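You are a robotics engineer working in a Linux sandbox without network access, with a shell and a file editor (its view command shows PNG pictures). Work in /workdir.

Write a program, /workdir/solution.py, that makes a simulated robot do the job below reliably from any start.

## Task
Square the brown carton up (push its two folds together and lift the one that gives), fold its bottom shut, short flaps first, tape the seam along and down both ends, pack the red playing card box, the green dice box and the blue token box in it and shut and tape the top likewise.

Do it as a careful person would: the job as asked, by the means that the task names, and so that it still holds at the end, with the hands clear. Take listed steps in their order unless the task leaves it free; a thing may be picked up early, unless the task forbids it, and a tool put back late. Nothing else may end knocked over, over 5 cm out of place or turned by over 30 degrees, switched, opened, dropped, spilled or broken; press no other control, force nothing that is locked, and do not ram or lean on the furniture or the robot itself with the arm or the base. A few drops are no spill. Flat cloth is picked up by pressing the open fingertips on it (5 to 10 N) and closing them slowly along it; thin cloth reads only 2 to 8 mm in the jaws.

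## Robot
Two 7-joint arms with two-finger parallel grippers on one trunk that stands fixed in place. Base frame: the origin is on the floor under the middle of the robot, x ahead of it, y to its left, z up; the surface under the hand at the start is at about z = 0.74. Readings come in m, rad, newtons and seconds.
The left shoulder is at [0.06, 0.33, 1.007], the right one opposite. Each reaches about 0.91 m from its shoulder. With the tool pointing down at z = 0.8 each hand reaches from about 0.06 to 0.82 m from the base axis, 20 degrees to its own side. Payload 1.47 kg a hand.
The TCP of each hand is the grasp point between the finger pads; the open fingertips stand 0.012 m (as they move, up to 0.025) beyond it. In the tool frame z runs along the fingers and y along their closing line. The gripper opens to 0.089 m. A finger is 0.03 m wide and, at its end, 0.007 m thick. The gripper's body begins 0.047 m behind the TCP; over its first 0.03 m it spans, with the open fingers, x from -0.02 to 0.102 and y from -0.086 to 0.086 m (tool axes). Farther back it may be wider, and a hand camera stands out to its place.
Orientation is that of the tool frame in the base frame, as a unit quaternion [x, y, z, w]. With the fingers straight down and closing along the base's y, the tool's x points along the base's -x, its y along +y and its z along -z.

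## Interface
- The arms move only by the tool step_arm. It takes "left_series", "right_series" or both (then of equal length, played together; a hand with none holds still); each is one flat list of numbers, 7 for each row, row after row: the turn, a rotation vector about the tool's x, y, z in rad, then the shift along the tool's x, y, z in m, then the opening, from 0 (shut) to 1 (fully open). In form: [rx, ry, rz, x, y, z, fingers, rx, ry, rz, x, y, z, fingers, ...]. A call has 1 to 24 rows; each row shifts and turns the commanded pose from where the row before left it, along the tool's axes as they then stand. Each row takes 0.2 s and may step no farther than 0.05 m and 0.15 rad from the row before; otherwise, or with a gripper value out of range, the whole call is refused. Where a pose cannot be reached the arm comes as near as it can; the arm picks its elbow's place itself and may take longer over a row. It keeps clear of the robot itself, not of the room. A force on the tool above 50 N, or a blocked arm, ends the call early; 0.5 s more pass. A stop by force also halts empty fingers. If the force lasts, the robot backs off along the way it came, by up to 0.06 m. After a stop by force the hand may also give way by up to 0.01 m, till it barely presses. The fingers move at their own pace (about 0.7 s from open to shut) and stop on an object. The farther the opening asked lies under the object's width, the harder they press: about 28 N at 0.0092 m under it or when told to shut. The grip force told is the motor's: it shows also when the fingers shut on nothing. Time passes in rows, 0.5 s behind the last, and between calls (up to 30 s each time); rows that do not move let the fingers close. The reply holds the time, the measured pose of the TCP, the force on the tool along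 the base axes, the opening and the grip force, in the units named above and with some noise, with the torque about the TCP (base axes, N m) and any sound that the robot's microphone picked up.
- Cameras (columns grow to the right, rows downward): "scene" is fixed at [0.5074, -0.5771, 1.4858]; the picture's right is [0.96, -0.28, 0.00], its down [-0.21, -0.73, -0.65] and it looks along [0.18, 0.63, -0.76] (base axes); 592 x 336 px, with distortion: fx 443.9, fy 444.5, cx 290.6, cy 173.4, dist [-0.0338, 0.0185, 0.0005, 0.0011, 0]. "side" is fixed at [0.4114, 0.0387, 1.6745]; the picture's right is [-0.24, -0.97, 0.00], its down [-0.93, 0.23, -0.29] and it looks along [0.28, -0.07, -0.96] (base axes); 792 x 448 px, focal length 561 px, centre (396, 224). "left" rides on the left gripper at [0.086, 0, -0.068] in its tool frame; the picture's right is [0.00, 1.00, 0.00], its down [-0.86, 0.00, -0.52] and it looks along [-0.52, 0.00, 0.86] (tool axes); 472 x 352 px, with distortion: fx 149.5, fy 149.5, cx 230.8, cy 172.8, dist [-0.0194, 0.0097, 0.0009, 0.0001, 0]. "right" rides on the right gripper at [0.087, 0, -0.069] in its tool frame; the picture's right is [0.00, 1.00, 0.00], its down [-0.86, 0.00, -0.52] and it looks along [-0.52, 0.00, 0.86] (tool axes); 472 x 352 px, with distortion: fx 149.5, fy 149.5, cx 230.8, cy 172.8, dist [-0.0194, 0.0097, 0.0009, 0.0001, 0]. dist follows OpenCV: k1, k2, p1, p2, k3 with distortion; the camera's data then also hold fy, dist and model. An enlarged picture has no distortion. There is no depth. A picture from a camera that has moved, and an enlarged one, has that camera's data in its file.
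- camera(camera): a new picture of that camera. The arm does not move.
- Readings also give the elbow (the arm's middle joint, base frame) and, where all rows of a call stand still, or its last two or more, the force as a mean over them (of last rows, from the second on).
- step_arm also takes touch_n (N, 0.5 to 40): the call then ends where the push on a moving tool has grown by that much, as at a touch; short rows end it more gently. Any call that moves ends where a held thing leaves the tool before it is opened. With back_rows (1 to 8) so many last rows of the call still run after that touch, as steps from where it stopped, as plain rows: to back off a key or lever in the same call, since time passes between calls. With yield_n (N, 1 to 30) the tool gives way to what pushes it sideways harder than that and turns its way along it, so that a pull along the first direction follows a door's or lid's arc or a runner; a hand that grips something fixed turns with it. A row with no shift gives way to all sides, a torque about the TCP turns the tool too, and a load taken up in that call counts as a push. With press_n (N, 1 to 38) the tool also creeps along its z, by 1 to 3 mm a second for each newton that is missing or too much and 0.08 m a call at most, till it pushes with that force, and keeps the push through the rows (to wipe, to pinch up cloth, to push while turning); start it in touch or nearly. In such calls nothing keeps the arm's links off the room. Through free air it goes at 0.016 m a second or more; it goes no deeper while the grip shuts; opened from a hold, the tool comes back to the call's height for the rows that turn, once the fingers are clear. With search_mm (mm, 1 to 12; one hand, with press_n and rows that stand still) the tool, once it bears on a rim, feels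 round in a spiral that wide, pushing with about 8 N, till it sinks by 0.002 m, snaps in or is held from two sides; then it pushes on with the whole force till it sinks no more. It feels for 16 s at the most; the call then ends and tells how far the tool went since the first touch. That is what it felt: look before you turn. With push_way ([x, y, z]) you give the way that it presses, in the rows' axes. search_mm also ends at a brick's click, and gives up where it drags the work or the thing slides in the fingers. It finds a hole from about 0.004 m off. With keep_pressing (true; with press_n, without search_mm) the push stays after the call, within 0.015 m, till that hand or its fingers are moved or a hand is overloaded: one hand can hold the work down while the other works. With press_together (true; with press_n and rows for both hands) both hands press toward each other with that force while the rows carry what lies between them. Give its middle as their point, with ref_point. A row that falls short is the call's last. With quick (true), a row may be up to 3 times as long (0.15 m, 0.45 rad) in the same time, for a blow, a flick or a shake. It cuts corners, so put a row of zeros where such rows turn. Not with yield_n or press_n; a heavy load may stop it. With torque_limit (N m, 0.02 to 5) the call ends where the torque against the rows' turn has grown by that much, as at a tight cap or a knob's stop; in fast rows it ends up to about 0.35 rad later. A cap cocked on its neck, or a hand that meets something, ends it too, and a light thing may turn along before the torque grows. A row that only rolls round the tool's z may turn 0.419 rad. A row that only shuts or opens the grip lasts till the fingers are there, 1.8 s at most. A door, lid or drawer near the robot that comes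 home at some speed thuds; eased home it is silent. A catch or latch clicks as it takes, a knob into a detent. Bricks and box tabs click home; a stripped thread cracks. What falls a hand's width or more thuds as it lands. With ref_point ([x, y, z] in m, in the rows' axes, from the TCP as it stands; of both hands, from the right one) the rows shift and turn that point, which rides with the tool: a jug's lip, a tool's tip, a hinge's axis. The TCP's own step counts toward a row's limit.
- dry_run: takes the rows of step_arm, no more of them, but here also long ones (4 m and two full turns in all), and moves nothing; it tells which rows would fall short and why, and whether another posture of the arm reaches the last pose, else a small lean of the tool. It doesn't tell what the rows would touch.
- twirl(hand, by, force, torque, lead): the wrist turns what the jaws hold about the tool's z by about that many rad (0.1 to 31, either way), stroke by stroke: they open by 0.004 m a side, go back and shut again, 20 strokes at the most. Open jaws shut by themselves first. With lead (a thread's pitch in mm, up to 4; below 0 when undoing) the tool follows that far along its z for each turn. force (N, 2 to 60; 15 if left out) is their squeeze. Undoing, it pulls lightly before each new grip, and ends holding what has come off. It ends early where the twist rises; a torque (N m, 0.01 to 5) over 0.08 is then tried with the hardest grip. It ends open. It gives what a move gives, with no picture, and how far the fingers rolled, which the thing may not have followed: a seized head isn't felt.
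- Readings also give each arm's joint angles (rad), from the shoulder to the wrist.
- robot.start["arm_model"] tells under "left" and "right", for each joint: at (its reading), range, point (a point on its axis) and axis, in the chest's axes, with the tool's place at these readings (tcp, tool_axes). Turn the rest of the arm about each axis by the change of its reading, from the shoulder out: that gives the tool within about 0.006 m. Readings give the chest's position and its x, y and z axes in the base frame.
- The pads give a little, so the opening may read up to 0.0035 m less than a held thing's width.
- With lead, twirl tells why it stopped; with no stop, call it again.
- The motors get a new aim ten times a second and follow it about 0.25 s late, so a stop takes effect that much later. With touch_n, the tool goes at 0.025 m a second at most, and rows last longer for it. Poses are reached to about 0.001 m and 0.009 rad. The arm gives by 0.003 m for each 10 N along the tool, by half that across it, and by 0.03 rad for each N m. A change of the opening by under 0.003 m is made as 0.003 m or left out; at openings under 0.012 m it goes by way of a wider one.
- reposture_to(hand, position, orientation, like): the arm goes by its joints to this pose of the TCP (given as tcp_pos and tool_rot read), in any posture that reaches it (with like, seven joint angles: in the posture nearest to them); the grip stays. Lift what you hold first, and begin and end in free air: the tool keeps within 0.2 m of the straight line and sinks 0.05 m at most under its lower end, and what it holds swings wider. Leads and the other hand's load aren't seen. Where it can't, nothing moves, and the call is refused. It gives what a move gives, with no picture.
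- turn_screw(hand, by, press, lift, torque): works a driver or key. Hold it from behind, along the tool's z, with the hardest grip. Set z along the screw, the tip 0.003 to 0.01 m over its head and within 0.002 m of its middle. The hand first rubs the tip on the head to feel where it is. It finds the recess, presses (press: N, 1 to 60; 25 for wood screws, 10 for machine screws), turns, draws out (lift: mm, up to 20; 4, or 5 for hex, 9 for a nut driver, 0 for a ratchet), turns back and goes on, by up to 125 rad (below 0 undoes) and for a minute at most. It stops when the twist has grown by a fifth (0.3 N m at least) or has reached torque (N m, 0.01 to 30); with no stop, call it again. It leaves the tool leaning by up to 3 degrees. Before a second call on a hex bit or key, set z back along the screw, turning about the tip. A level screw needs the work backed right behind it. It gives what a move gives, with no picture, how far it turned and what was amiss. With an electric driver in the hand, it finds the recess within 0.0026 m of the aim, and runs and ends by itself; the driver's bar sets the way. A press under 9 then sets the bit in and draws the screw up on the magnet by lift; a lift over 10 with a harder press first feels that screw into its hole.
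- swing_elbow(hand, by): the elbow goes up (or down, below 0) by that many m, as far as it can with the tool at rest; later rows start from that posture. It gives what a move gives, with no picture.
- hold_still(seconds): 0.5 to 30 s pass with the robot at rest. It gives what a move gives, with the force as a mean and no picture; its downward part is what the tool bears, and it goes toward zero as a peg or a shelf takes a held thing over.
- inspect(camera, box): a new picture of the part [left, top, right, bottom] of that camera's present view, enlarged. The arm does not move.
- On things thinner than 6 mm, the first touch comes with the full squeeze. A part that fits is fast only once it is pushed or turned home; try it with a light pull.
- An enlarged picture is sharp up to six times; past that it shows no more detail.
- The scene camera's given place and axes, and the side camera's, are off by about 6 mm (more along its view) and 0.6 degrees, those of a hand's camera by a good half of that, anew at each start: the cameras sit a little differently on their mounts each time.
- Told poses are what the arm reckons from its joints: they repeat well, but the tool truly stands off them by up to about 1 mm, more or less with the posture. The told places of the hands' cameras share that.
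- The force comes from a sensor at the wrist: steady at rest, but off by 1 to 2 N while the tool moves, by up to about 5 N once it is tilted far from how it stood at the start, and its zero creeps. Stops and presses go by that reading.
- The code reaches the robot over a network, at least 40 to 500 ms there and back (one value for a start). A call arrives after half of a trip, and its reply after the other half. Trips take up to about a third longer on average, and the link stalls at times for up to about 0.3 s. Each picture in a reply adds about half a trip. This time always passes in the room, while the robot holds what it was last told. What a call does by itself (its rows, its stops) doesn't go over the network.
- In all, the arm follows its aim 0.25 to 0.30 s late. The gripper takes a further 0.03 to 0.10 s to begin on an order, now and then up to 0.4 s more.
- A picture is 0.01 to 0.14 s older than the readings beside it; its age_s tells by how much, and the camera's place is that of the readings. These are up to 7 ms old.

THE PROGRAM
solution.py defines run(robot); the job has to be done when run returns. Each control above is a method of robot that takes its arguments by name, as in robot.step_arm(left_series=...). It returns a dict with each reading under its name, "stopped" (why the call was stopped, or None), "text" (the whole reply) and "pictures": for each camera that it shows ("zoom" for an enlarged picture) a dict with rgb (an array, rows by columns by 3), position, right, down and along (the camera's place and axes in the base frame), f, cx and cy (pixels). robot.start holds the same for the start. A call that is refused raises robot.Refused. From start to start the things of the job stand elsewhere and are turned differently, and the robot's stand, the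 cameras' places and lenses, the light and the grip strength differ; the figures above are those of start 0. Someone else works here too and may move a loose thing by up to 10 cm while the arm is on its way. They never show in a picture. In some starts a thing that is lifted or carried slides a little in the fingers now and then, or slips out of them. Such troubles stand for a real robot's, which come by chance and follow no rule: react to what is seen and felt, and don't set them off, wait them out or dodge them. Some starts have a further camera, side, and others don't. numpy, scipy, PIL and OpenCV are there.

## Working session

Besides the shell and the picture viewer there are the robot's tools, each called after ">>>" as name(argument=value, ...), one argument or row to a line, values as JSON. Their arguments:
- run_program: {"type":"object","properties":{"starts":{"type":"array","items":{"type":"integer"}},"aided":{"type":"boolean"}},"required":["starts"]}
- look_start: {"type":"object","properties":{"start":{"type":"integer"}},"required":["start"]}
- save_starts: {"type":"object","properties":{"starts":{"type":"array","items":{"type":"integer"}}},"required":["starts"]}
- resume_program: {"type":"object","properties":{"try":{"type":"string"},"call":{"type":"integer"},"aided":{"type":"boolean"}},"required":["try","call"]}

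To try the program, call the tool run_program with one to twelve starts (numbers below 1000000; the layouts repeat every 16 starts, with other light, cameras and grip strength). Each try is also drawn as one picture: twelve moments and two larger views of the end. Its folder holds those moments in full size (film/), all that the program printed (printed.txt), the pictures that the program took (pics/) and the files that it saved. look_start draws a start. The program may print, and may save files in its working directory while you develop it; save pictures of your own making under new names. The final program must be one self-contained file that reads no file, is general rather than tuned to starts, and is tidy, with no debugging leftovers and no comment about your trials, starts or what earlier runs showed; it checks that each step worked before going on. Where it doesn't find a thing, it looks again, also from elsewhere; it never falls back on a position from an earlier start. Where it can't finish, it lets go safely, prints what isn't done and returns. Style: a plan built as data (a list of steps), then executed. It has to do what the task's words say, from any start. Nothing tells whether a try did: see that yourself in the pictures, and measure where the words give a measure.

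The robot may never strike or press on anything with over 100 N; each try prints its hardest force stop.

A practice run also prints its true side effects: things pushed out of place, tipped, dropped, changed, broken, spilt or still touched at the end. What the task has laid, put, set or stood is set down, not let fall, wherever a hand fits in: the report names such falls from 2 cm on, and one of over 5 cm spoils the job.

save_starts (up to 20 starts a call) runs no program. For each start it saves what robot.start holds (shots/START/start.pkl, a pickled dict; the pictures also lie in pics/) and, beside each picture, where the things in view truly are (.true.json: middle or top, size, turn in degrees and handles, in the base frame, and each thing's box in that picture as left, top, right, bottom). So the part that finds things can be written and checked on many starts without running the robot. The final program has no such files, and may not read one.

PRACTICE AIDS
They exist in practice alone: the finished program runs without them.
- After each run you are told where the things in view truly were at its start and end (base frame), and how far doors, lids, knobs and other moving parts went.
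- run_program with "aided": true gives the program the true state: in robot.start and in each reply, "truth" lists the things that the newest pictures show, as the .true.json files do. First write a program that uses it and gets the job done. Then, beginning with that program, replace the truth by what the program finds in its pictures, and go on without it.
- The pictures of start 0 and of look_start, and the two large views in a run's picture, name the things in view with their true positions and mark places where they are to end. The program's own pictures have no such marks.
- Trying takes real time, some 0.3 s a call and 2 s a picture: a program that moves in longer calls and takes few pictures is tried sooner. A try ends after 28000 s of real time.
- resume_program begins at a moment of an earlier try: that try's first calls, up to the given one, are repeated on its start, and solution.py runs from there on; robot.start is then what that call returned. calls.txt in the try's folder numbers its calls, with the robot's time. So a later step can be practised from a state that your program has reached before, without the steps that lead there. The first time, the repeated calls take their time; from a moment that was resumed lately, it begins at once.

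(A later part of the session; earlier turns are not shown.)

>>> run_program(
  starts=[26,27,29,31,34,39],
  aided=true,
)

```text
start 26: the program ran to its end; ended at 853 s after 431 calls; force stops 0; side effects: none; picture: runs/065_start26/film.png
truly, at the start (base frame, m): brown carton middle [0.502, -0.204, 0.742], turned -112.0 degrees; red playing card box middle [0.503, -0.025, 0.75], turned 31.0 degrees; brown carton inside top [0.465, -0.189, 0.813], turned -112.0 degrees; green dice box middle [0.72, -0.207, 0.758], turned 66.0 degrees; blue token box middle [0.663, -0.098, 0.756], turned 173.0 degrees; brown carton back wall middle [0.45, -0.334, 0.751], turned to 178.0 degrees (shut 90.0, open 0.0); brown carton back top flap middle [0.525, -0.364, 0.751], turned to 0.0 degrees (shut 90.0, open 0.0); brown carton back bottom flap middle [0.374, -0.304, 0.751], turned to 0.0 degrees (shut 90.0, open 0.0); brown carton left bottom flap middle [0.441, -0.147, 0.748], turned to 0.0 degrees (shut 90.0, open 0.0); brown carton left wall middle [0.513, -0.176, 0.748], turned to 2.0 degrees (shut 90.0, open 0.0); brown carton front bottom flap middle [0.426, -0.174, 0.742], turned to 0.0 degrees (shut 90.0, open 0.0); brown carton front top flap middle [0.577, -0.234, 0.742], turned to 0.0 degrees (shut 90.0, open 0.0); brown carton left top flap middle [0.585, -0.205, 0.748], turned to 0.0 degrees (shut 90.0, open 0.0); red tape gun middle [0.589, -0.605, 0.769], turned 15.0 degrees
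truly, at the end (base frame, m): brown carton middle [0.565, -0.24, 0.787], turned -75.0 degrees; red playing card box middle [0.494, -0.257, 0.753], turned -75.0 degrees; brown carton inside top [0.496, -0.259, 0.748], turned -75.0 degrees; green dice box middle [0.461, -0.266, 0.789], turned -38.0 degrees; blue token box middle [0.522, -0.251, 0.779], turned -75.0 degrees; brown carton right top flap middle [0.513, -0.32, 0.829], turned to 90.0 degrees (shut 90.0, open 0.0); brown carton left top flap middle [0.477, -0.193, 0.829], turned to 90.0 degrees (shut 90.0, open 0.0); brown carton front top flap middle [0.53, -0.249, 0.833], turned to 90.3 degrees (shut 90.0, open 0.0); brown carton back top flap middle [0.459, -0.264, 0.833], turned to 90.3 degrees (shut 90.0, open 0.0); brown carton right wall middle [0.521, -0.355, 0.787], turned to 91.7 degrees (shut 90.0, open 0.0); brown carton left wall middle [0.468, -0.158, 0.787], turned to 91.7 degrees (shut 90.0, open 0.0); brown carton back wall middle [0.425, -0.273, 0.787], turned to 88.3 degrees (shut 90.0, open 0.0); brown carton left bottom flap middle [0.477, -0.193, 0.745], turned to 89.7 degrees (shut 90.0, open 0.0); brown carton front bottom flap middle [0.53, -0.249, 0.742], turned to 90.0 degrees (shut 90.0, open 0.0); brown carton back bottom flap middle [0.459, -0.264, 0.742], turned to 90.0 degrees (shut 90.0, open 0.0); red tape gun middle [0.589, -0.608, 0.769], turned 16.0 degrees
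truly, parts that move: brown carton back wall turns from 90 (shut) to 0 (open) degrees: 178 at the start, 45 to 178 on the way, 88.3 at the end; brown carton back top flap turns from 90 (shut) to 0 (open) degrees: 0 at the start, -98.6 to 90.4 on the way, 90.3 at the end; brown carton back bottom flap turns from 90 (shut) to 0 (open) degrees: 0 at the start, 0 to 90.3 on the way, 90 at the end; brown carton left bottom flap turns from 90 (shut) to 0 (open) degrees: 0 at the start, 0 to 165.6 on the way, 89.7 at the end; brown carton left wall turns from 90 (shut) to 0 (open) degrees: 2 at the start, 2 to 135 on the way, 91.7 at the end; brown carton front bottom flap turns from 90 (shut) to 0 (open) degrees: 0 at the start, 0 to 90.4 on the way, 90 at the end; brown carton front top flap turns from 90 (shut) to 0 (open) degrees: 0 at the start, -102.2 to 90.3 on the way, 90.3 at the end; brown carton left top flap turns from 90 (shut) to 0 (open) degrees: 0 at the start, 0 to 167.8 on the way, 90 at the end
pack the green dice box: the green dice box is not between the fingers
pack the blue token box: the blue token box is not between the fingers
0@0 1@14 2@22 3@22 4@35 5@63 6@82 7@94 8@105 9@117 10@165 11@176 12@181 13@201 14@220 15@231 16@253 17@292 18@329 19@341 20@353 21@365 22@414 23@425 24@430 25@431 t 853 real 2068

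start 27: the program ran to its end; ended at 867 s after 406 calls; force stops 0; side effects: none; picture: runs/065_start27/film.png
truly, at the start (base frame, m): brown carton middle [0.681, -0.155, 0.742], turned -91.0 degrees; red playing card box middle [0.428, -0.037, 0.75], turned 155.0 degrees; brown carton inside top [0.642, -0.154, 0.813], turned -91.0 degrees; green dice box middle [0.652, 0.015, 0.758], turned 151.0 degrees; blue token box middle [0.779, 0.001, 0.756], turned -75.0 degrees; brown carton back bottom flap middle [0.597, -0.293, 0.751], turned to 0.0 degrees (shut 90.0, open 0.0); brown carton front bottom flap middle [0.6, -0.154, 0.742], turned to 0.0 degrees (shut 90.0, open 0.0); brown carton left bottom flap middle [0.604, -0.123, 0.748], turned to 0.0 degrees (shut 90.0, open 0.0)
truly, at the end (base frame, m): brown carton middle [0.542, -0.235, 0.787], turned -74.0 degrees; red playing card box middle [0.472, -0.252, 0.755], turned 106.0 degrees; brown carton inside top [0.473, -0.255, 0.748], turned -74.0 degrees; green dice box middle [0.438, -0.265, 0.783], turned -163.0 degrees; blue token box middle [0.498, -0.245, 0.781], turned -73.0 degrees; brown carton right top flap middle [0.492, -0.317, 0.829], turned to 90.0 degrees (shut 90.0, open 0.0); brown carton left top flap middle [0.453, -0.19, 0.829], turned to 90.0 degrees (shut 90.0, open 0.0); brown carton front top flap middle [0.508, -0.245, 0.833], turned to 90.3 degrees (shut 90.0, open 0.0); brown carton back top flap middle [0.437, -0.262, 0.833], turned to 90.3 degrees (shut 90.0, open 0.0); brown carton right wall middle [0.501, -0.351, 0.787], turned to 91.5 degrees (shut 90.0, open 0.0); brown carton left wall middle [0.443, -0.156, 0.787], turned to 91.5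 degrees (shut 90.0, open 0.0); brown carton back wall middle [0.403, -0.272, 0.787], turned to 88.5 degrees (shut 90.0, open 0.0); red tape gun middle [0.561, -0.545, 0.769], turned -4.0 degrees; brown carton left bottom flap middle [0.453, -0.19, 0.745], turned to 89.7 degrees (shut 90.0, open 0.0); brown carton front bottom flap middle [0.508, -0.245, 0.742], turned to 90.0 degrees (shut 90.0, open 0.0); brown carton back bottom flap middle [0.437, -0.262, 0.742], turned to 90.0 degrees (shut 90.0, open 0.0)
truly, parts that move: brown carton back bottom flap turns from 90 (shut) to 0 (open) degrees: 0 at the start, 0 to 90.3 on the way, 90 at the end; brown carton front bottom flap turns from 90 (shut) to 0 (open) degrees: 0 at the start, 0 to 90.4 on the way, 90 at the end; brown carton left bottom flap turns from 90 (shut) to 0 (open) degrees: 0 at the start, 0 to 164.3 on the way, 89.7 at the end; brown carton back wall turns from 90 (shut) to 0 (open) degrees: 178 at the start, 45.1 to 178 on the way, 88.5 at the end; brown carton right wall turns from 90 (shut) to 0 (open) degrees: 2 at the start, 2 to 134.9 on the way, 91.5 at the end; brown carton left wall turns from 90 (shut) to 0 (open) degrees: 2 at the start, 2 to 134.9 on the way, 91.5 at the end; brown carton back top flap turns from 90 (shut) to 0 (open) degrees: 0 at the start, -100.1 to 90.4 on the way, 90.3 at the end; brown carton left top flap turns from 90 (shut) to 0 (open) degrees: 0 at the start, 0 to 166.2 on the way, 90 at the end
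0@0 1@14 2@22 3@22 4@37 5@68 6@88 7@100 8@111 9@123 10@174 11@186 12@191 13@209 14@228 15@239 16@261 17@282 18@303 19@315 20@327 21@338 22@388 23@400 24@405 25@406 t 866 real 2127

start 29: the program ran to its end; ended at 931 s after 443 calls; force stops 0; side effects: none; picture: runs/065_start29/film.png
truly, at the start (base frame, m): red playing card box middle [0.392, -0.042, 0.75], turned 166.0 degrees; brown carton inside top [0.502, -0.193, 0.813], turned -171.0 degrees; green dice box middle [0.515, -0.038, 0.758], turned 166.0 degrees; blue token box middle [0.654, 0.0, 0.756], turned 64.0 degrees; brown carton back top flap middle [0.384, -0.335, 0.751], turned to 0.0 degrees (shut 90.0, open 0.0); brown carton front top flap middle [0.522, -0.312, 0.742], turned to 0.0 degrees (shut 90.0, open 0.0); brown carton right top flap middle [0.353, -0.336, 0.744], turned to -0.0 degrees (shut 90.0, open 0.0); brown carton left top flap middle [0.551, -0.304, 0.748], turned to 0.0 degrees (shut 90.0, open 0.0); brown carton back wall middle [0.371, -0.255, 0.751], turned to 178.0 degrees (shut 90.0, open 0.0); red tape gun middle [0.484, -0.533, 0.769], turned 15.0 degrees; brown carton left wall middle [0.538, -0.227, 0.748], turned to 2.0 degrees (shut 90.0, open 0.0); brown carton back bottom flap middle [0.357, -0.174, 0.751], turned to 0.0 degrees (shut 90.0, open 0.0); brown carton front bottom flap middle [0.496, -0.152, 0.742], turned to 0.0 degrees (shut 90.0, open 0.0); brown carton left bottom flap middle [0.526, -0.151, 0.748], turned to 0.0 degrees (shut 90.0, open 0.0); leaflet middle [0.807, -0.313, 0.873], turned -90.0 degrees
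truly, at the end (base frame, m): brown carton middle [0.528, -0.215, 0.787], turned -71.0 degrees; red playing card box middle [0.46, -0.236, 0.753], turned -71.0 degrees; brown carton inside top [0.46, -0.239, 0.748], turned -71.0 degrees; green dice box middle [0.428, -0.247, 0.781], turned 108.0 degrees; blue token box middle [0.488, -0.228, 0.779], turned 108.0 degrees; brown carton right top flap middle [0.482, -0.298, 0.829], turned to 90.0 degrees (shut 90.0, open 0.0); brown carton left top flap middle [0.436, -0.174, 0.829], turned to 90.0 degrees (shut 90.0, open 0.0); brown carton front top flap middle [0.494, -0.227, 0.833], turned to 90.3 degrees (shut 90.0, open 0.0); brown carton back top flap middle [0.424, -0.246, 0.833], turned to 90.3 degrees (shut 90.0, open 0.0); brown carton right wall middle [0.492, -0.333, 0.787], turned to 91.9 degrees (shut 90.0, open 0.0); brown carton left wall middle [0.426, -0.14, 0.787], turned to 91.9 degrees (shut 90.0, open 0.0); brown carton back wall middle [0.39, -0.257, 0.787], turned to 88.1 degrees (shut 90.0, open 0.0); red tape gun middle [0.483, -0.534, 0.769], turned 16.0 degrees; brown carton left bottom flap middle [0.436, -0.174, 0.745], turned to 89.7 degrees (shut 90.0, open 0.0); brown carton front bottom flap middle [0.494, -0.227, 0.742], turned to 90.0 degrees (shut 90.0, open 0.0); brown carton back bottom flap middle [0.424, -0.246, 0.742], turned to 90.0 degrees (shut 90.0, open 0.0)
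truly, parts that move: brown carton back top flap turns from 90 (shut) to 0 (open) degrees: 0 at the start, -101.2 to 90.4 on the way, 90.3 at the end; brown carton front top flap turns from 90 (shut) to 0 (open) degrees: 0 at the start, -102.7 to 90.3 on the way, 90.3 at the end; brown carton right top flap turns from 90 (shut) to 0 (open) degrees: -0 at the start, -0 to 165.1 on the way, 90 at the end; brown carton left top flap turns from 90 (shut) to 0 (open) degrees: 0 at the start, 0 to 164.9 on the way, 90 at the end; brown carton back wall turns from 90 (shut) to 0 (open) degrees: 178 at the start, 45.1 to 178 on the way, 88.1 at the end; brown carton left wall turns from 90 (shut) to 0 (open) degrees: 2 at the start, 2 to 134.9 on the way, 91.9 at the end; brown carton back bottom flap turns from 90 (shut) to 0 (open) degrees: 0 at the start, 0 to 90.3 on the way, 90 at the end; brown carton front bottom flap turns from 90 (shut) to 0 (open) degrees: 0 at the start, 0 to 90.4 on the way, 90 at the end
pack the blue token box: the blue token box meets something on its way down
pack the blue token box: the blue token box meets something on its way down
pack the blue token box: the blue token box meets something on its way down
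0@0 1@14 2@22 3@22 4@55 5@86 6@106 7@118 8@129 9@141 10@192 11@203 12@208 13@228 14@247 15@258 16@279 17@301 18@343 19@355 20@367 21@378 22@426 23@437 24@442 25@443 t 931 real 2261

start 31: the program ran to its end; ended at 795 s after 422 calls; force stops 0; side effects: none; picture: runs/065_start31/film.png
truly, at the start (base frame, m): brown carton middle [0.652, -0.109, 0.742], turned -75.0 degrees; red playing card box middle [0.536, 0.126, 0.75], turned 7.0 degrees; brown carton inside top [0.614, -0.12, 0.813], turned -75.0 degrees; green dice box middle [0.484, 0.013, 0.758], turned -42.0 degrees; blue token box middle [0.668, 0.133, 0.756], turned 62.0 degrees; brown carton back bottom flap middle [0.611, -0.266, 0.751], turned to 0.0 degrees (shut 90.0, open 0.0); brown carton front bottom flap middle [0.574, -0.131, 0.742], turned to 0.1 degrees (shut 90.0, open 0.0); brown carton left bottom flap middle [0.57, -0.101, 0.748], turned to 0.0 degrees (shut 90.0, open 0.0); brown carton back wall middle [0.69, -0.244, 0.751], turned to 178.0 degrees (shut 90.0, open 0.0); brown carton left wall middle [0.644, -0.08, 0.748], turned to 2.0 degrees (shut 90.0, open 0.0); red tape gun middle [0.633, -0.436, 0.769], turned -16.0 degrees; brown carton left top flap middle [0.719, -0.06, 0.748], turned to 0.0 degrees (shut 90.0, open 0.0); brown carton front top flap middle [0.731, -0.087, 0.742], turned to 0.0 degrees (shut 90.0, open 0.0); brown carton back top flap middle [0.768, -0.222, 0.751], turned to -0.1 degrees (shut 90.0, open 0.0)
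truly, at the end (base frame, m): brown carton middle [0.587, -0.17, 0.787], turned -78.0 degrees; red playing card box middle [0.515, -0.185, 0.753], turned -78.0 degrees; brown carton inside top [0.517, -0.185, 0.748], turned -78.0 degrees; green dice box middle [0.481, -0.191, 0.781], turned 102.0 degrees; blue token box middle [0.545, -0.179, 0.779], turned 102.0 degrees; brown carton right top flap middle [0.531, -0.248, 0.829], turned to 90.0 degrees (shut 90.0, open 0.0); brown carton left top flap middle [0.502, -0.119, 0.829], turned to 90.0 degrees (shut 90.0, open 0.0); brown carton front top flap middle [0.552, -0.177, 0.833], turned to 90.3 degrees (shut 90.0, open 0.0); brown carton back top flap middle [0.481, -0.19, 0.833], turned to 90.3 degrees (shut 90.0, open 0.0); brown carton right wall middle [0.537, -0.284, 0.787], turned to 90.8 degrees (shut 90.0, open 0.0); brown carton left wall middle [0.495, -0.084, 0.787], turned to 90.8 degrees (shut 90.0, open 0.0); brown carton back wall middle [0.446, -0.198, 0.787], turned to 89.2 degrees (shut 90.0, open 0.0); red tape gun middle [0.634, -0.436, 0.769], turned -16.0 degrees; brown carton left bottom flap middle [0.502, -0.119, 0.745], turned to 89.7 degrees (shut 90.0, open 0.0); brown carton front bottom flap middle [0.552, -0.177, 0.742], turned to 90.0 degrees (shut 90.0, open 0.0); brown carton back bottom flap middle [0.481, -0.19, 0.742], turned to 90.0 degrees (shut 90.0, open 0.0)
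truly, parts that move: brown carton back bottom flap turns from 90 (shut) to 0 (open) degrees: 0 at the start, 0 to 90.3 on the way, 90 at the end; brown carton front bottom flap turns from 90 (shut) to 0 (open) degrees: 0.1 at the start, 0.1 to 90.4 on the way, 90 at the end; brown carton left bottom flap turns from 90 (shut) to 0 (open) degrees: 0 at the start, 0 to 165.3 on the way, 89.7 at the end; brown carton back wall turns from 90 (shut) to 0 (open) degrees: 178 at the start, 45 to 178 on the way, 89.2 at the end; brown carton left wall turns from 90 (shut) to 0 (open) degrees: 2 at the start, 2 to 135 on the way, 90.8 at the end; brown carton left top flap turns from 90 (shut) to 0 (open) degrees: 0 at the start, 0 to 165.3 on the way, 90 at the end; brown carton front top flap turns from 90 (shut) to 0 (open) degrees: 0 at the start, -102.7 to 90.3 on the way, 90.3 at the end; brown carton back top flap turns from 90 (shut) to 0 (open) degrees: -0.1 at the start, -100.8 to 90.4 on the way, 90.3 at the end
0@0 1@14 2@22 3@22 4@46 5@76 6@98 7@110 8@121 9@133 10@187 11@199 12@204 13@223 14@242 15@254 16@275 17@296 18@317 19@329 20@341 21@353 22@404 23@416 24@421 25@422 t 795 real 2010

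start 34: the program ran to its end; ended at 793 s after 409 calls; force stops 0; side effects: none; picture: runs/065_start34/film.png
truly, at the start (base frame, m): brown carton middle [0.469, 0.0, 0.742], turned -71.0 degrees; red playing card box middle [0.653, 0.164, 0.75], turned 170.0 degrees; brown carton inside top [0.431, -0.013, 0.813], turned -71.0 degrees; green dice box middle [0.754, 0.114, 0.758], turned 84.0 degrees; blue token box middle [0.436, 0.17, 0.756], turned 110.0 degrees; brown carton back bottom flap middle [0.437, -0.159, 0.751], turned to 0.0 degrees (shut 90.0, open 0.0); brown carton back wall middle [0.514, -0.132, 0.751], turned to 178.0 degrees (shut 90.0, open 0.0); brown carton right bottom flap middle [0.451, -0.186, 0.744], turned to -0.0 degrees (shut 90.0, open 0.0); brown carton right wall middle [0.524, -0.161, 0.744], turned to 2.0 degrees (shut 90.0, open 0.0); brown carton front bottom flap middle [0.392, -0.026, 0.742], turned to 0.0 degrees (shut 90.0, open 0.0); brown carton back top flap middle [0.591, -0.105, 0.751], turned to 0.0 degrees (shut 90.0, open 0.0); brown carton left bottom flap middle [0.386, 0.003, 0.748], turned to 0.0 degrees (shut 90.0, open 0.0); brown carton left wall middle [0.459, 0.029, 0.748], turned to 2.0 degrees (shut 90.0, open 0.0); brown carton front top flap middle [0.545, 0.027, 0.742], turned to 0.0 degrees (shut 90.0, open 0.0); brown carton left top flap middle [0.532, 0.054, 0.748], turned to 0.0 degrees (shut 90.0, open 0.0)
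truly, at the end (base frame, m): brown carton middle [0.562, -0.1, 0.787], turned -70.0 degrees; red playing card box middle [0.493, -0.123, 0.754], turned 109.0 degrees; brown carton inside top [0.494, -0.124, 0.748], turned -70.0 degrees; green dice box middle [0.456, -0.136, 0.781], turned -70.0 degrees; blue token box middle [0.52, -0.114, 0.779], turned 110.0 degrees; brown carton right top flap middle [0.516, -0.186, 0.829], turned to 90.4 degrees (shut 90.0, open 0.0); brown carton left top flap middle [0.471, -0.061, 0.829], turned to 90.5 degrees (shut 90.0, open 0.0); brown carton front top flap middle [0.528, -0.112, 0.833], turned to 90.4 degrees (shut 90.0, open 0.0); brown carton back top flap middle [0.459, -0.135, 0.833], turned to 90.4 degrees (shut 90.0, open 0.0); brown carton right wall middle [0.528, -0.22, 0.787], turned to 90.5 degrees (shut 90.0, open 0.0); brown carton left wall middle [0.46, -0.028, 0.787], turned to 90.5 degrees (shut 90.0, open 0.0); brown carton back wall middle [0.426, -0.147, 0.787], turned to 89.5 degrees (shut 90.0, open 0.0); brown carton left bottom flap middle [0.471, -0.061, 0.745], turned to 89.7 degrees (shut 90.0, open 0.0); brown carton front bottom flap middle [0.528, -0.112, 0.742], turned to 90.0 degrees (shut 90.0, open 0.0); brown carton back bottom flap middle [0.459, -0.135, 0.742], turned to 90.0 degrees (shut 90.0, open 0.0); red tape gun middle [0.752, -0.392, 0.769], turned 25.0 degrees
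truly, parts that move: brown carton back bottom flap turns from 90 (shut) to 0 (open) degrees: 0 at the start, 0 to 90.3 on the way, 90 at the end; brown carton back wall turns from 90 (shut) to 0 (open) degrees: 178 at the start, 45 to 178 on the way, 89.5 at the end; brown carton right bottom flap turns from 90 (shut) to 0 (open) degrees: -0 at the start, -0 to 165.9 on the way, 89.7 at the end; brown carton right wall turns from 90 (shut) to 0 (open) degrees: 2 at the start, 2 to 135 on the way, 90.5 at the end; brown carton front bottom flap turns from 90 (shut) to 0 (open) degrees: 0 at the start, 0 to 90.4 on the way, 90 at the end; brown carton back top flap turns from 90 (shut) to 0 (open) degrees: 0 at the start, -103.2 to 90.4 on the way, 90.4 at the end; brown carton left bottom flap turns from 90 (shut) to 0 (open) degrees: 0 at the start, 0 to 164.5 on the way, 89.7 at the end; brown carton left wall turns from 90 (shut) to 0 (open) degrees: 2 at the start, 2 to 135 on the way, 90.5 at the end
pack the green dice box: the green dice box is not where it was
0@0 1@14 2@22 3@22 4@35 5@65 6@86 7@98 8@109 9@120 10@169 11@181 12@186 13@204 14@223 15@234 16@255 17@287 18@308 19@321 20@333 21@345 22@391 23@403 24@408 25@409 t 793 real 1960

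start 39: the program ran to its end; ended at 838 s after 421 calls; force stops 0; side effects: none; picture: runs/065_start39/film.png
truly, at the start (base frame, m): brown carton middle [0.555, -0.326, 0.742], turned -104.0 degrees; red playing card box middle [0.376, -0.234, 0.75], turned 163.0 degrees; brown carton inside top [0.517, -0.316, 0.813], turned -104.0 degrees; green dice box middle [0.509, -0.161, 0.758], turned 175.0 degrees; blue token box middle [0.622, -0.101, 0.756], turned -142.0 degrees; brown carton back bottom flap middle [0.441, -0.441, 0.751], turned to 0.0 degrees (shut 90.0, open 0.0); brown carton right bottom flap middle [0.438, -0.471, 0.744], turned to -0.0 degrees (shut 90.0, open 0.0); brown carton back wall middle [0.52, -0.462, 0.751], turned to 178.0 degrees (shut 90.0, open 0.0); brown carton right wall middle [0.513, -0.491, 0.744], turned to 2.0 degrees (shut 90.0, open 0.0); brown carton left bottom flap middle [0.487, -0.278, 0.748], turned to 0.0 degrees (shut 90.0, open 0.0); red tape gun middle [0.401, -0.65, 0.769], turned 0.0 degrees; brown carton back top flap middle [0.599, -0.482, 0.751], turned to 0.0 degrees (shut 90.0, open 0.0); brown carton front bottom flap middle [0.476, -0.306, 0.742], turned to 0.0 degrees (shut 90.0, open 0.0); brown carton left wall middle [0.562, -0.297, 0.748], turned to 2.0 degrees (shut 90.0, open 0.0); brown carton front top flap middle [0.634, -0.346, 0.742], turned to 0.0 degrees (shut 90.0, open 0.0); brown carton left top flap middle [0.637, -0.316, 0.748], turned to 0.0 degrees (shut 90.0, open 0.0)
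truly, at the end (base frame, m): brown carton middle [0.527, -0.271, 0.787], turned -78.0 degrees; red playing card box middle [0.458, -0.285, 0.753], turned 102.0 degrees; brown carton inside top [0.457, -0.286, 0.748], turned -78.0 degrees; green dice box middle [0.423, -0.293, 0.781], turned -78.0 degrees; blue token box middle [0.485, -0.279, 0.779], turned 103.0 degrees; brown carton right top flap middle [0.471, -0.35, 0.829], turned to 90.0 degrees (shut 90.0, open 0.0); brown carton left top flap middle [0.442, -0.221, 0.829], turned to 90.0 degrees (shut 90.0, open 0.0); brown carton front top flap middle [0.492, -0.279, 0.833], turned to 90.3 degrees (shut 90.0, open 0.0); brown carton back top flap middle [0.421, -0.293, 0.833], turned to 90.3 degrees (shut 90.0, open 0.0); brown carton right wall middle [0.478, -0.385, 0.787], turned to 90.5 degrees (shut 90.0, open 0.0); brown carton left wall middle [0.435, -0.186, 0.787], turned to 90.5 degrees (shut 90.0, open 0.0); brown carton back wall middle [0.386, -0.3, 0.787], turned to 89.5 degrees (shut 90.0, open 0.0); brown carton left bottom flap middle [0.442, -0.221, 0.745], turned to 89.7 degrees (shut 90.0, open 0.0); brown carton front bottom flap middle [0.492, -0.279, 0.742], turned to 90.0 degrees (shut 90.0, open 0.0); brown carton back bottom flap middle [0.421, -0.293, 0.742], turned to 90.0 degrees (shut 90.0, open 0.0); red tape gun middle [0.399, -0.652, 0.769], turned 2.0 degrees
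truly, parts that move: brown carton back bottom flap turns from 90 (shut) to 0 (open) degrees: 0 at the start, 0 to 90.3 on the way, 90 at the end; brown carton right bottom flap turns from 90 (shut) to 0 (open) degrees: -0 at the start, -0 to 166.2 on the way, 89.7 at the end; brown carton back wall turns from 90 (shut) to 0 (open) degrees: 178 at the start, 45.1 to 178 on the way, 89.5 at the end; brown carton right wall turns from 90 (shut) to 0 (open) degrees: 2 at the start, 2 to 134.9 on the way, 90.5 at the end; brown carton left bottom flap turns from 90 (shut) to 0 (open) degrees: 0 at the start, 0 to 163.2 on the way, 89.7 at the end; brown carton back top flap turns from 90 (shut) to 0 (open) degrees: 0 at the start, -100.6 to 90.4 on the way, 90.3 at the end; brown carton front bottom flap turns from 90 (shut) to 0 (open) degrees: 0 at the start, 0 to 90.4 on the way, 90 at the end; brown carton left wall turns from 90 (shut) to 0 (open) degrees: 2 at the start, 2 to 134.9 on the way, 90.5 at the end
0@0 1@14 2@22 3@45 4@58 5@87 6@106 7@118 8@129 9@140 10@189 11@200 12@205 13@223 14@242 15@253 16@275 17@296 18@318 19@330 20@342 21@353 22@404 23@415 24@420 25@421 t 838 real 2075
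```

```bash
cd /workdir/dev; cp -r ../src src_065_ok; f(){ sed 's/stopped in row/row/; s/the force on the tool changed by as much as was asked.*/touch/; s/; the commanded.*//' | cut -c1-${1:-150}; }; awk '$1>=289 && $1<=343' ../runs/065_start29/log.txt | grep -E "HELD|SIGHT|GRASP|lower|FIT" | f; echo; awk '$1>=253 && $1<=329' ../runs/065_start26/log.txt | grep -E "HELD|SIGHT|GRASP|lower|left the" | f
```

```text
294 FIT upright n1 at [  0.454  -0.234 -73.029] sup 0.76 {} ERR -0.7 -0.7 -0.2 z 0.1 | walls 92 flaps [-52, 0, -53, 0] 0.3s
295 HELD green slip [-0.2  6.2 -4.1] [10.3  0.   0.1] err [-2.5 -1.4 -5.2]
297 t625 pack>set_in>lower R F[-0.7 -0.5  0.1] w51.3/15 e7.7 sw7 q[-0.3  0.3  0.1] TEXT row 23 (right hand): touch
298 t626 pack>set_in>lower R F[-0.5 -0.4  0.3] w62.8/0 e0.0 sw7 q[-0.3  0.3  0.1] 
301 SIGHT green True  [  0.422  -0.242 105.747] err -0.9 0.3 -0.3
305 SIGHT blue True  [ 0.654 -0.001 64.064] err 0.3 -0.8 0.1
305 GRASP blue 1.5 left (0.055, 0.07, 0.032) way 180 tilt -30 off 0.006 in 0
309 SIGHT blue True  [ 0.655 -0.001 64.32 ] err 0.7 -1.3 0.3
315 FIT upright n1 at [  0.456  -0.235 -72.922] sup 0.72 {} ERR 0.6 -1.3 -0.1 z 0.1 | walls 92 flaps [-52, 0, -53, 0] 0.3s
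316 HELD blue slip [-2.6 -4.4  4.1] [-0.7  0.  -0.5] err [ 5.1 -1.1  4. ]
318 t668 pack>set_in>lower L F[ 0.   3.8 -1.9] w54.5/16 e50.3 sw-1 q[-0.6  1.   1.7] TEXT row 12 (left hand): touch
318 TROUBLE Failure('the blue token box meets something on its way down') lower:858<set_in:1968<pack:1986
322 FIT upright n1 at [  0.456  -0.234 -72.945] sup 0.72 {} ERR 0.5 -1.2 -0.1 z 0.1 | walls 92 flaps [-52, 0, -53, 0] 0.3s
323 HELD blue slip [-2.6 -3.8  3.9] [ 0.4 -0.  -0.1] err [ 4.6 -1.5  3.1]
325 t683 pack>set_in>lower L F[ 0.3  3.6 -1.4] w54.5/16 e50.8 sw-2 q[-0.6  1.   1.7] TEXT row 13 (left hand): touch
325 TROUBLE Failure('the blue token box meets something on its way down') lower:858<set_in:1968<pack:1986
329 FIT upright n1 at [  0.455  -0.234 -72.977] sup 0.73 {} ERR 0.5 -1.0 -0.1 z 0.1 | walls 92 flaps [-52, 0, -53, 0] 0.3s
330 HELD blue slip [-1.1 -0.5 -0.9] [ 0.9 -0.  -0. ] err [ 1.  -1.4 -1.2]
332 t697 pack>set_in>lower L F[ 0.2  3.4 -3.4] w54.5/15 e44.4 sw-3 q[-0.6  1.   1.7] TEXT row 14 (left hand): touch
332 TROUBLE Failure('the blue token box meets something on its way down') lower:858<set_in:1968<pack:1986
336 FIT upright n1 at [  0.455  -0.234 -72.963] sup 0.75 {} ERR 0.4 -0.8 -0.1 z 0.1 | walls 92 flaps [-52, 0, -53, 0] 0.3s
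337 HELD blue slip [-0.9 -0.8 -1.7] [ 0.9 -0.  -0. ] err [ 1.  -1.5 -1.2]
339 t714 pack>set_in>lower L F[-0.2  3.9 -1.2] w54.5/16 e9.4 sw-4 q[-0.6  0.9  1.7] TEXT row 23 (left hand): touch
340 t716 pack>set_in>lower L F[ 0.2  3.5 -1. ] w64.9/0 e0.1 sw-4 q[-0.6  0.9  1.7] 
343 SIGHT blue True  [  0.485  -0.227 106.549] err 1.2 -0.6 -0.5

253 SIGHT red True  [  0.499  -0.256 101.772] err -0.3 0.2 -0.2
257 SIGHT green True  [ 0.719 -0.207 65.893] err -1.2 0.2 -0.1
257 GRASP green 2.0 right (0.052, 0.055, 0.036) way 90 tilt 0 off 0.000 in 0
261 SIGHT green True  [  0.72   -0.207 245.37 ] err 0.3 -0.0 -0.6
266 t518 pack>set_in>approach R F[-0.1 -0.5 -0.3] w50.0/0 e174.3 sw-14 q[0.2 1.3 1.5] TEXT heard: thud | row 6 (right hand): the held thing left the t
275 SIGHT green True tipped [ 0.74  -0.117 11.997] err -0.5 -0.4 -79.0
275 GRASP green 2.1 right (0.036, 0.055, 0.052) way 270 tilt -5 off -0.004 in 0
279 SIGHT green True tipped [ 0.74  -0.117 12.772] err -0.5 0.0 -78.2
286 HELD green slip [-1.1  0.1 -4.3] [ 0.  -0.7  0.1] err [ -1.8  -0.9 -11.4]
288 t567 pack>set_in>lower R F[-0.2 -0.5  0.2] w54.0/18 e5.1 sw0 q[ 0.   0.5 -0. ] TEXT row 23 (right hand): touch
289 t568 pack>set_in>lower R F[-0.2 -0.5 -0.2] w65.6/0 e0.1 sw0 q[ 0.   0.5 -0. ] 
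292 SIGHT green True tipped [ 0.464 -0.263 11.595] err -0.3 -0.5 -0.4
296 SIGHT blue True  [  0.661  -0.098 172.293] err -1.7 -0.3 -0.7
296 GRASP blue 2.2 right (0.055, 0.07, 0.032) way 0 tilt -10 off 0.000 in 0
300 SIGHT blue True  [  0.663  -0.098 172.623] err 0.2 0.1 -0.4
304 t601 pack>pick_up R F[-0.4 -0.6 -0.6] w50.5/0 e1.1 sw-8 q[-0.   1.5  2.1] TEXT heard: thud | row 4 (right hand): the held thing left the tool
312 SIGHT blue True  [  0.637  -0.107 172.636] err -1.0 0.5 0.6
312 GRASP blue 2.9 right (0.055, 0.07, 0.032) way 0 tilt -20 off -0.006 in 0
316 SIGHT blue True  [  0.639  -0.106 172.254] err 0.6 0.8 0.3
323 HELD blue slip [ 0.5  1.5 -2.3] [-3.5  0.  -0.1] err [ 0.4  0.7 -1.8]
325 t651 pack>set_in>lower R F[ 0.  -0.1 -2. ] w54.3/16 e8.3 sw-1 q[ 0.8 -0.  -0.8] TEXT row 22 (right hand): touch
326 t652 pack>set_in>lower R F[ 0.  -0.1  0. ] w64.8/0 e1.0 sw-1 q[ 0.8 -0.  -0.8] 
329 SIGHT blue True  [  0.521  -0.248 104.856] err 0.3 -0.5 -0.1
```

```bash
cd /workdir; ls; ls src dev; wc -l src/*; cat dev/build.py
```

```text
dev
m.png
m1.png
m2.png
m_scene0.png
m_scene1.png
m_side0.png
m_side1.png
m_side2.png
m_side3.png
pics
runs
shots
solution.py
src
start0
dev:
__pycache__
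all.sh
brief.py
build.py
cal.pkl
e1.py
e2.py
e3.py
e4.py
e5.py
e6.py
e7.py
ed.py
fake.py
gunmap.py
harness.py
held.py
kin.py
layouts.pkl
layouts.py
lib.py
mont.py
off.py
plot.py
seeks.py
sights.py
sk.py
src_065_ok
src_ctx10_start
src_ctx7_start
src_ctx8_start
src_ctx9_start
st
strip.py
t2.py
t3.py
t4.py
t5.py
t_b.py
t_col.py
t_flip.py
t_gw.py
t_j7.py
t_m.py
t_s2.py
t_show.py
t_tape.py
trace.py
truth.py
vis.py
why.py
x_a.py
x_drop.py
x_lost.py
x_sq.py
x_survey.py

src:
a_base.py
b_shapes.py
c_sight.py
d_survey.py
e_rig.py
f_paths.py
g_bench.py
h_room.py
i_flat.py
j_fold.py
k_tape.py
l_pack.py
z_plan.py
   288 src/a_base.py
   141 src/b_shapes.py
   223 src/c_sight.py
    91 src/d_survey.py
   206 src/e_rig.py
   159 src/f_paths.py
   221 src/g_bench.py
    90 src/h_room.py
   108 src/i_flat.py
    94 src/j_fold.py
   211 src/k_tape.py
   164 src/l_pack.py
    91 src/z_plan.py
  2087 total
"""usage: build.py [final] | [scratch.py] [key=value ...]   -> /workdir/solution.py"""
import sys,glob
src=''.join(open(f).read() for f in sorted(glob.glob('/workdir/src/*.py')))
args=sys.argv[1:]
if args!=['final']:
    cfg=dict(a.split('=',1) for a in args if '=' in a)
    src+='\n\nCFG=%r\n'%cfg+open('/workdir/dev/harness.py').read()
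    for a in args:
        if '=' not in a: src+='\n'+open('/workdir/dev/'+a).read()
open('/workdir/solution.py','w').write(src); compile(src,'solution.py','exec')
```

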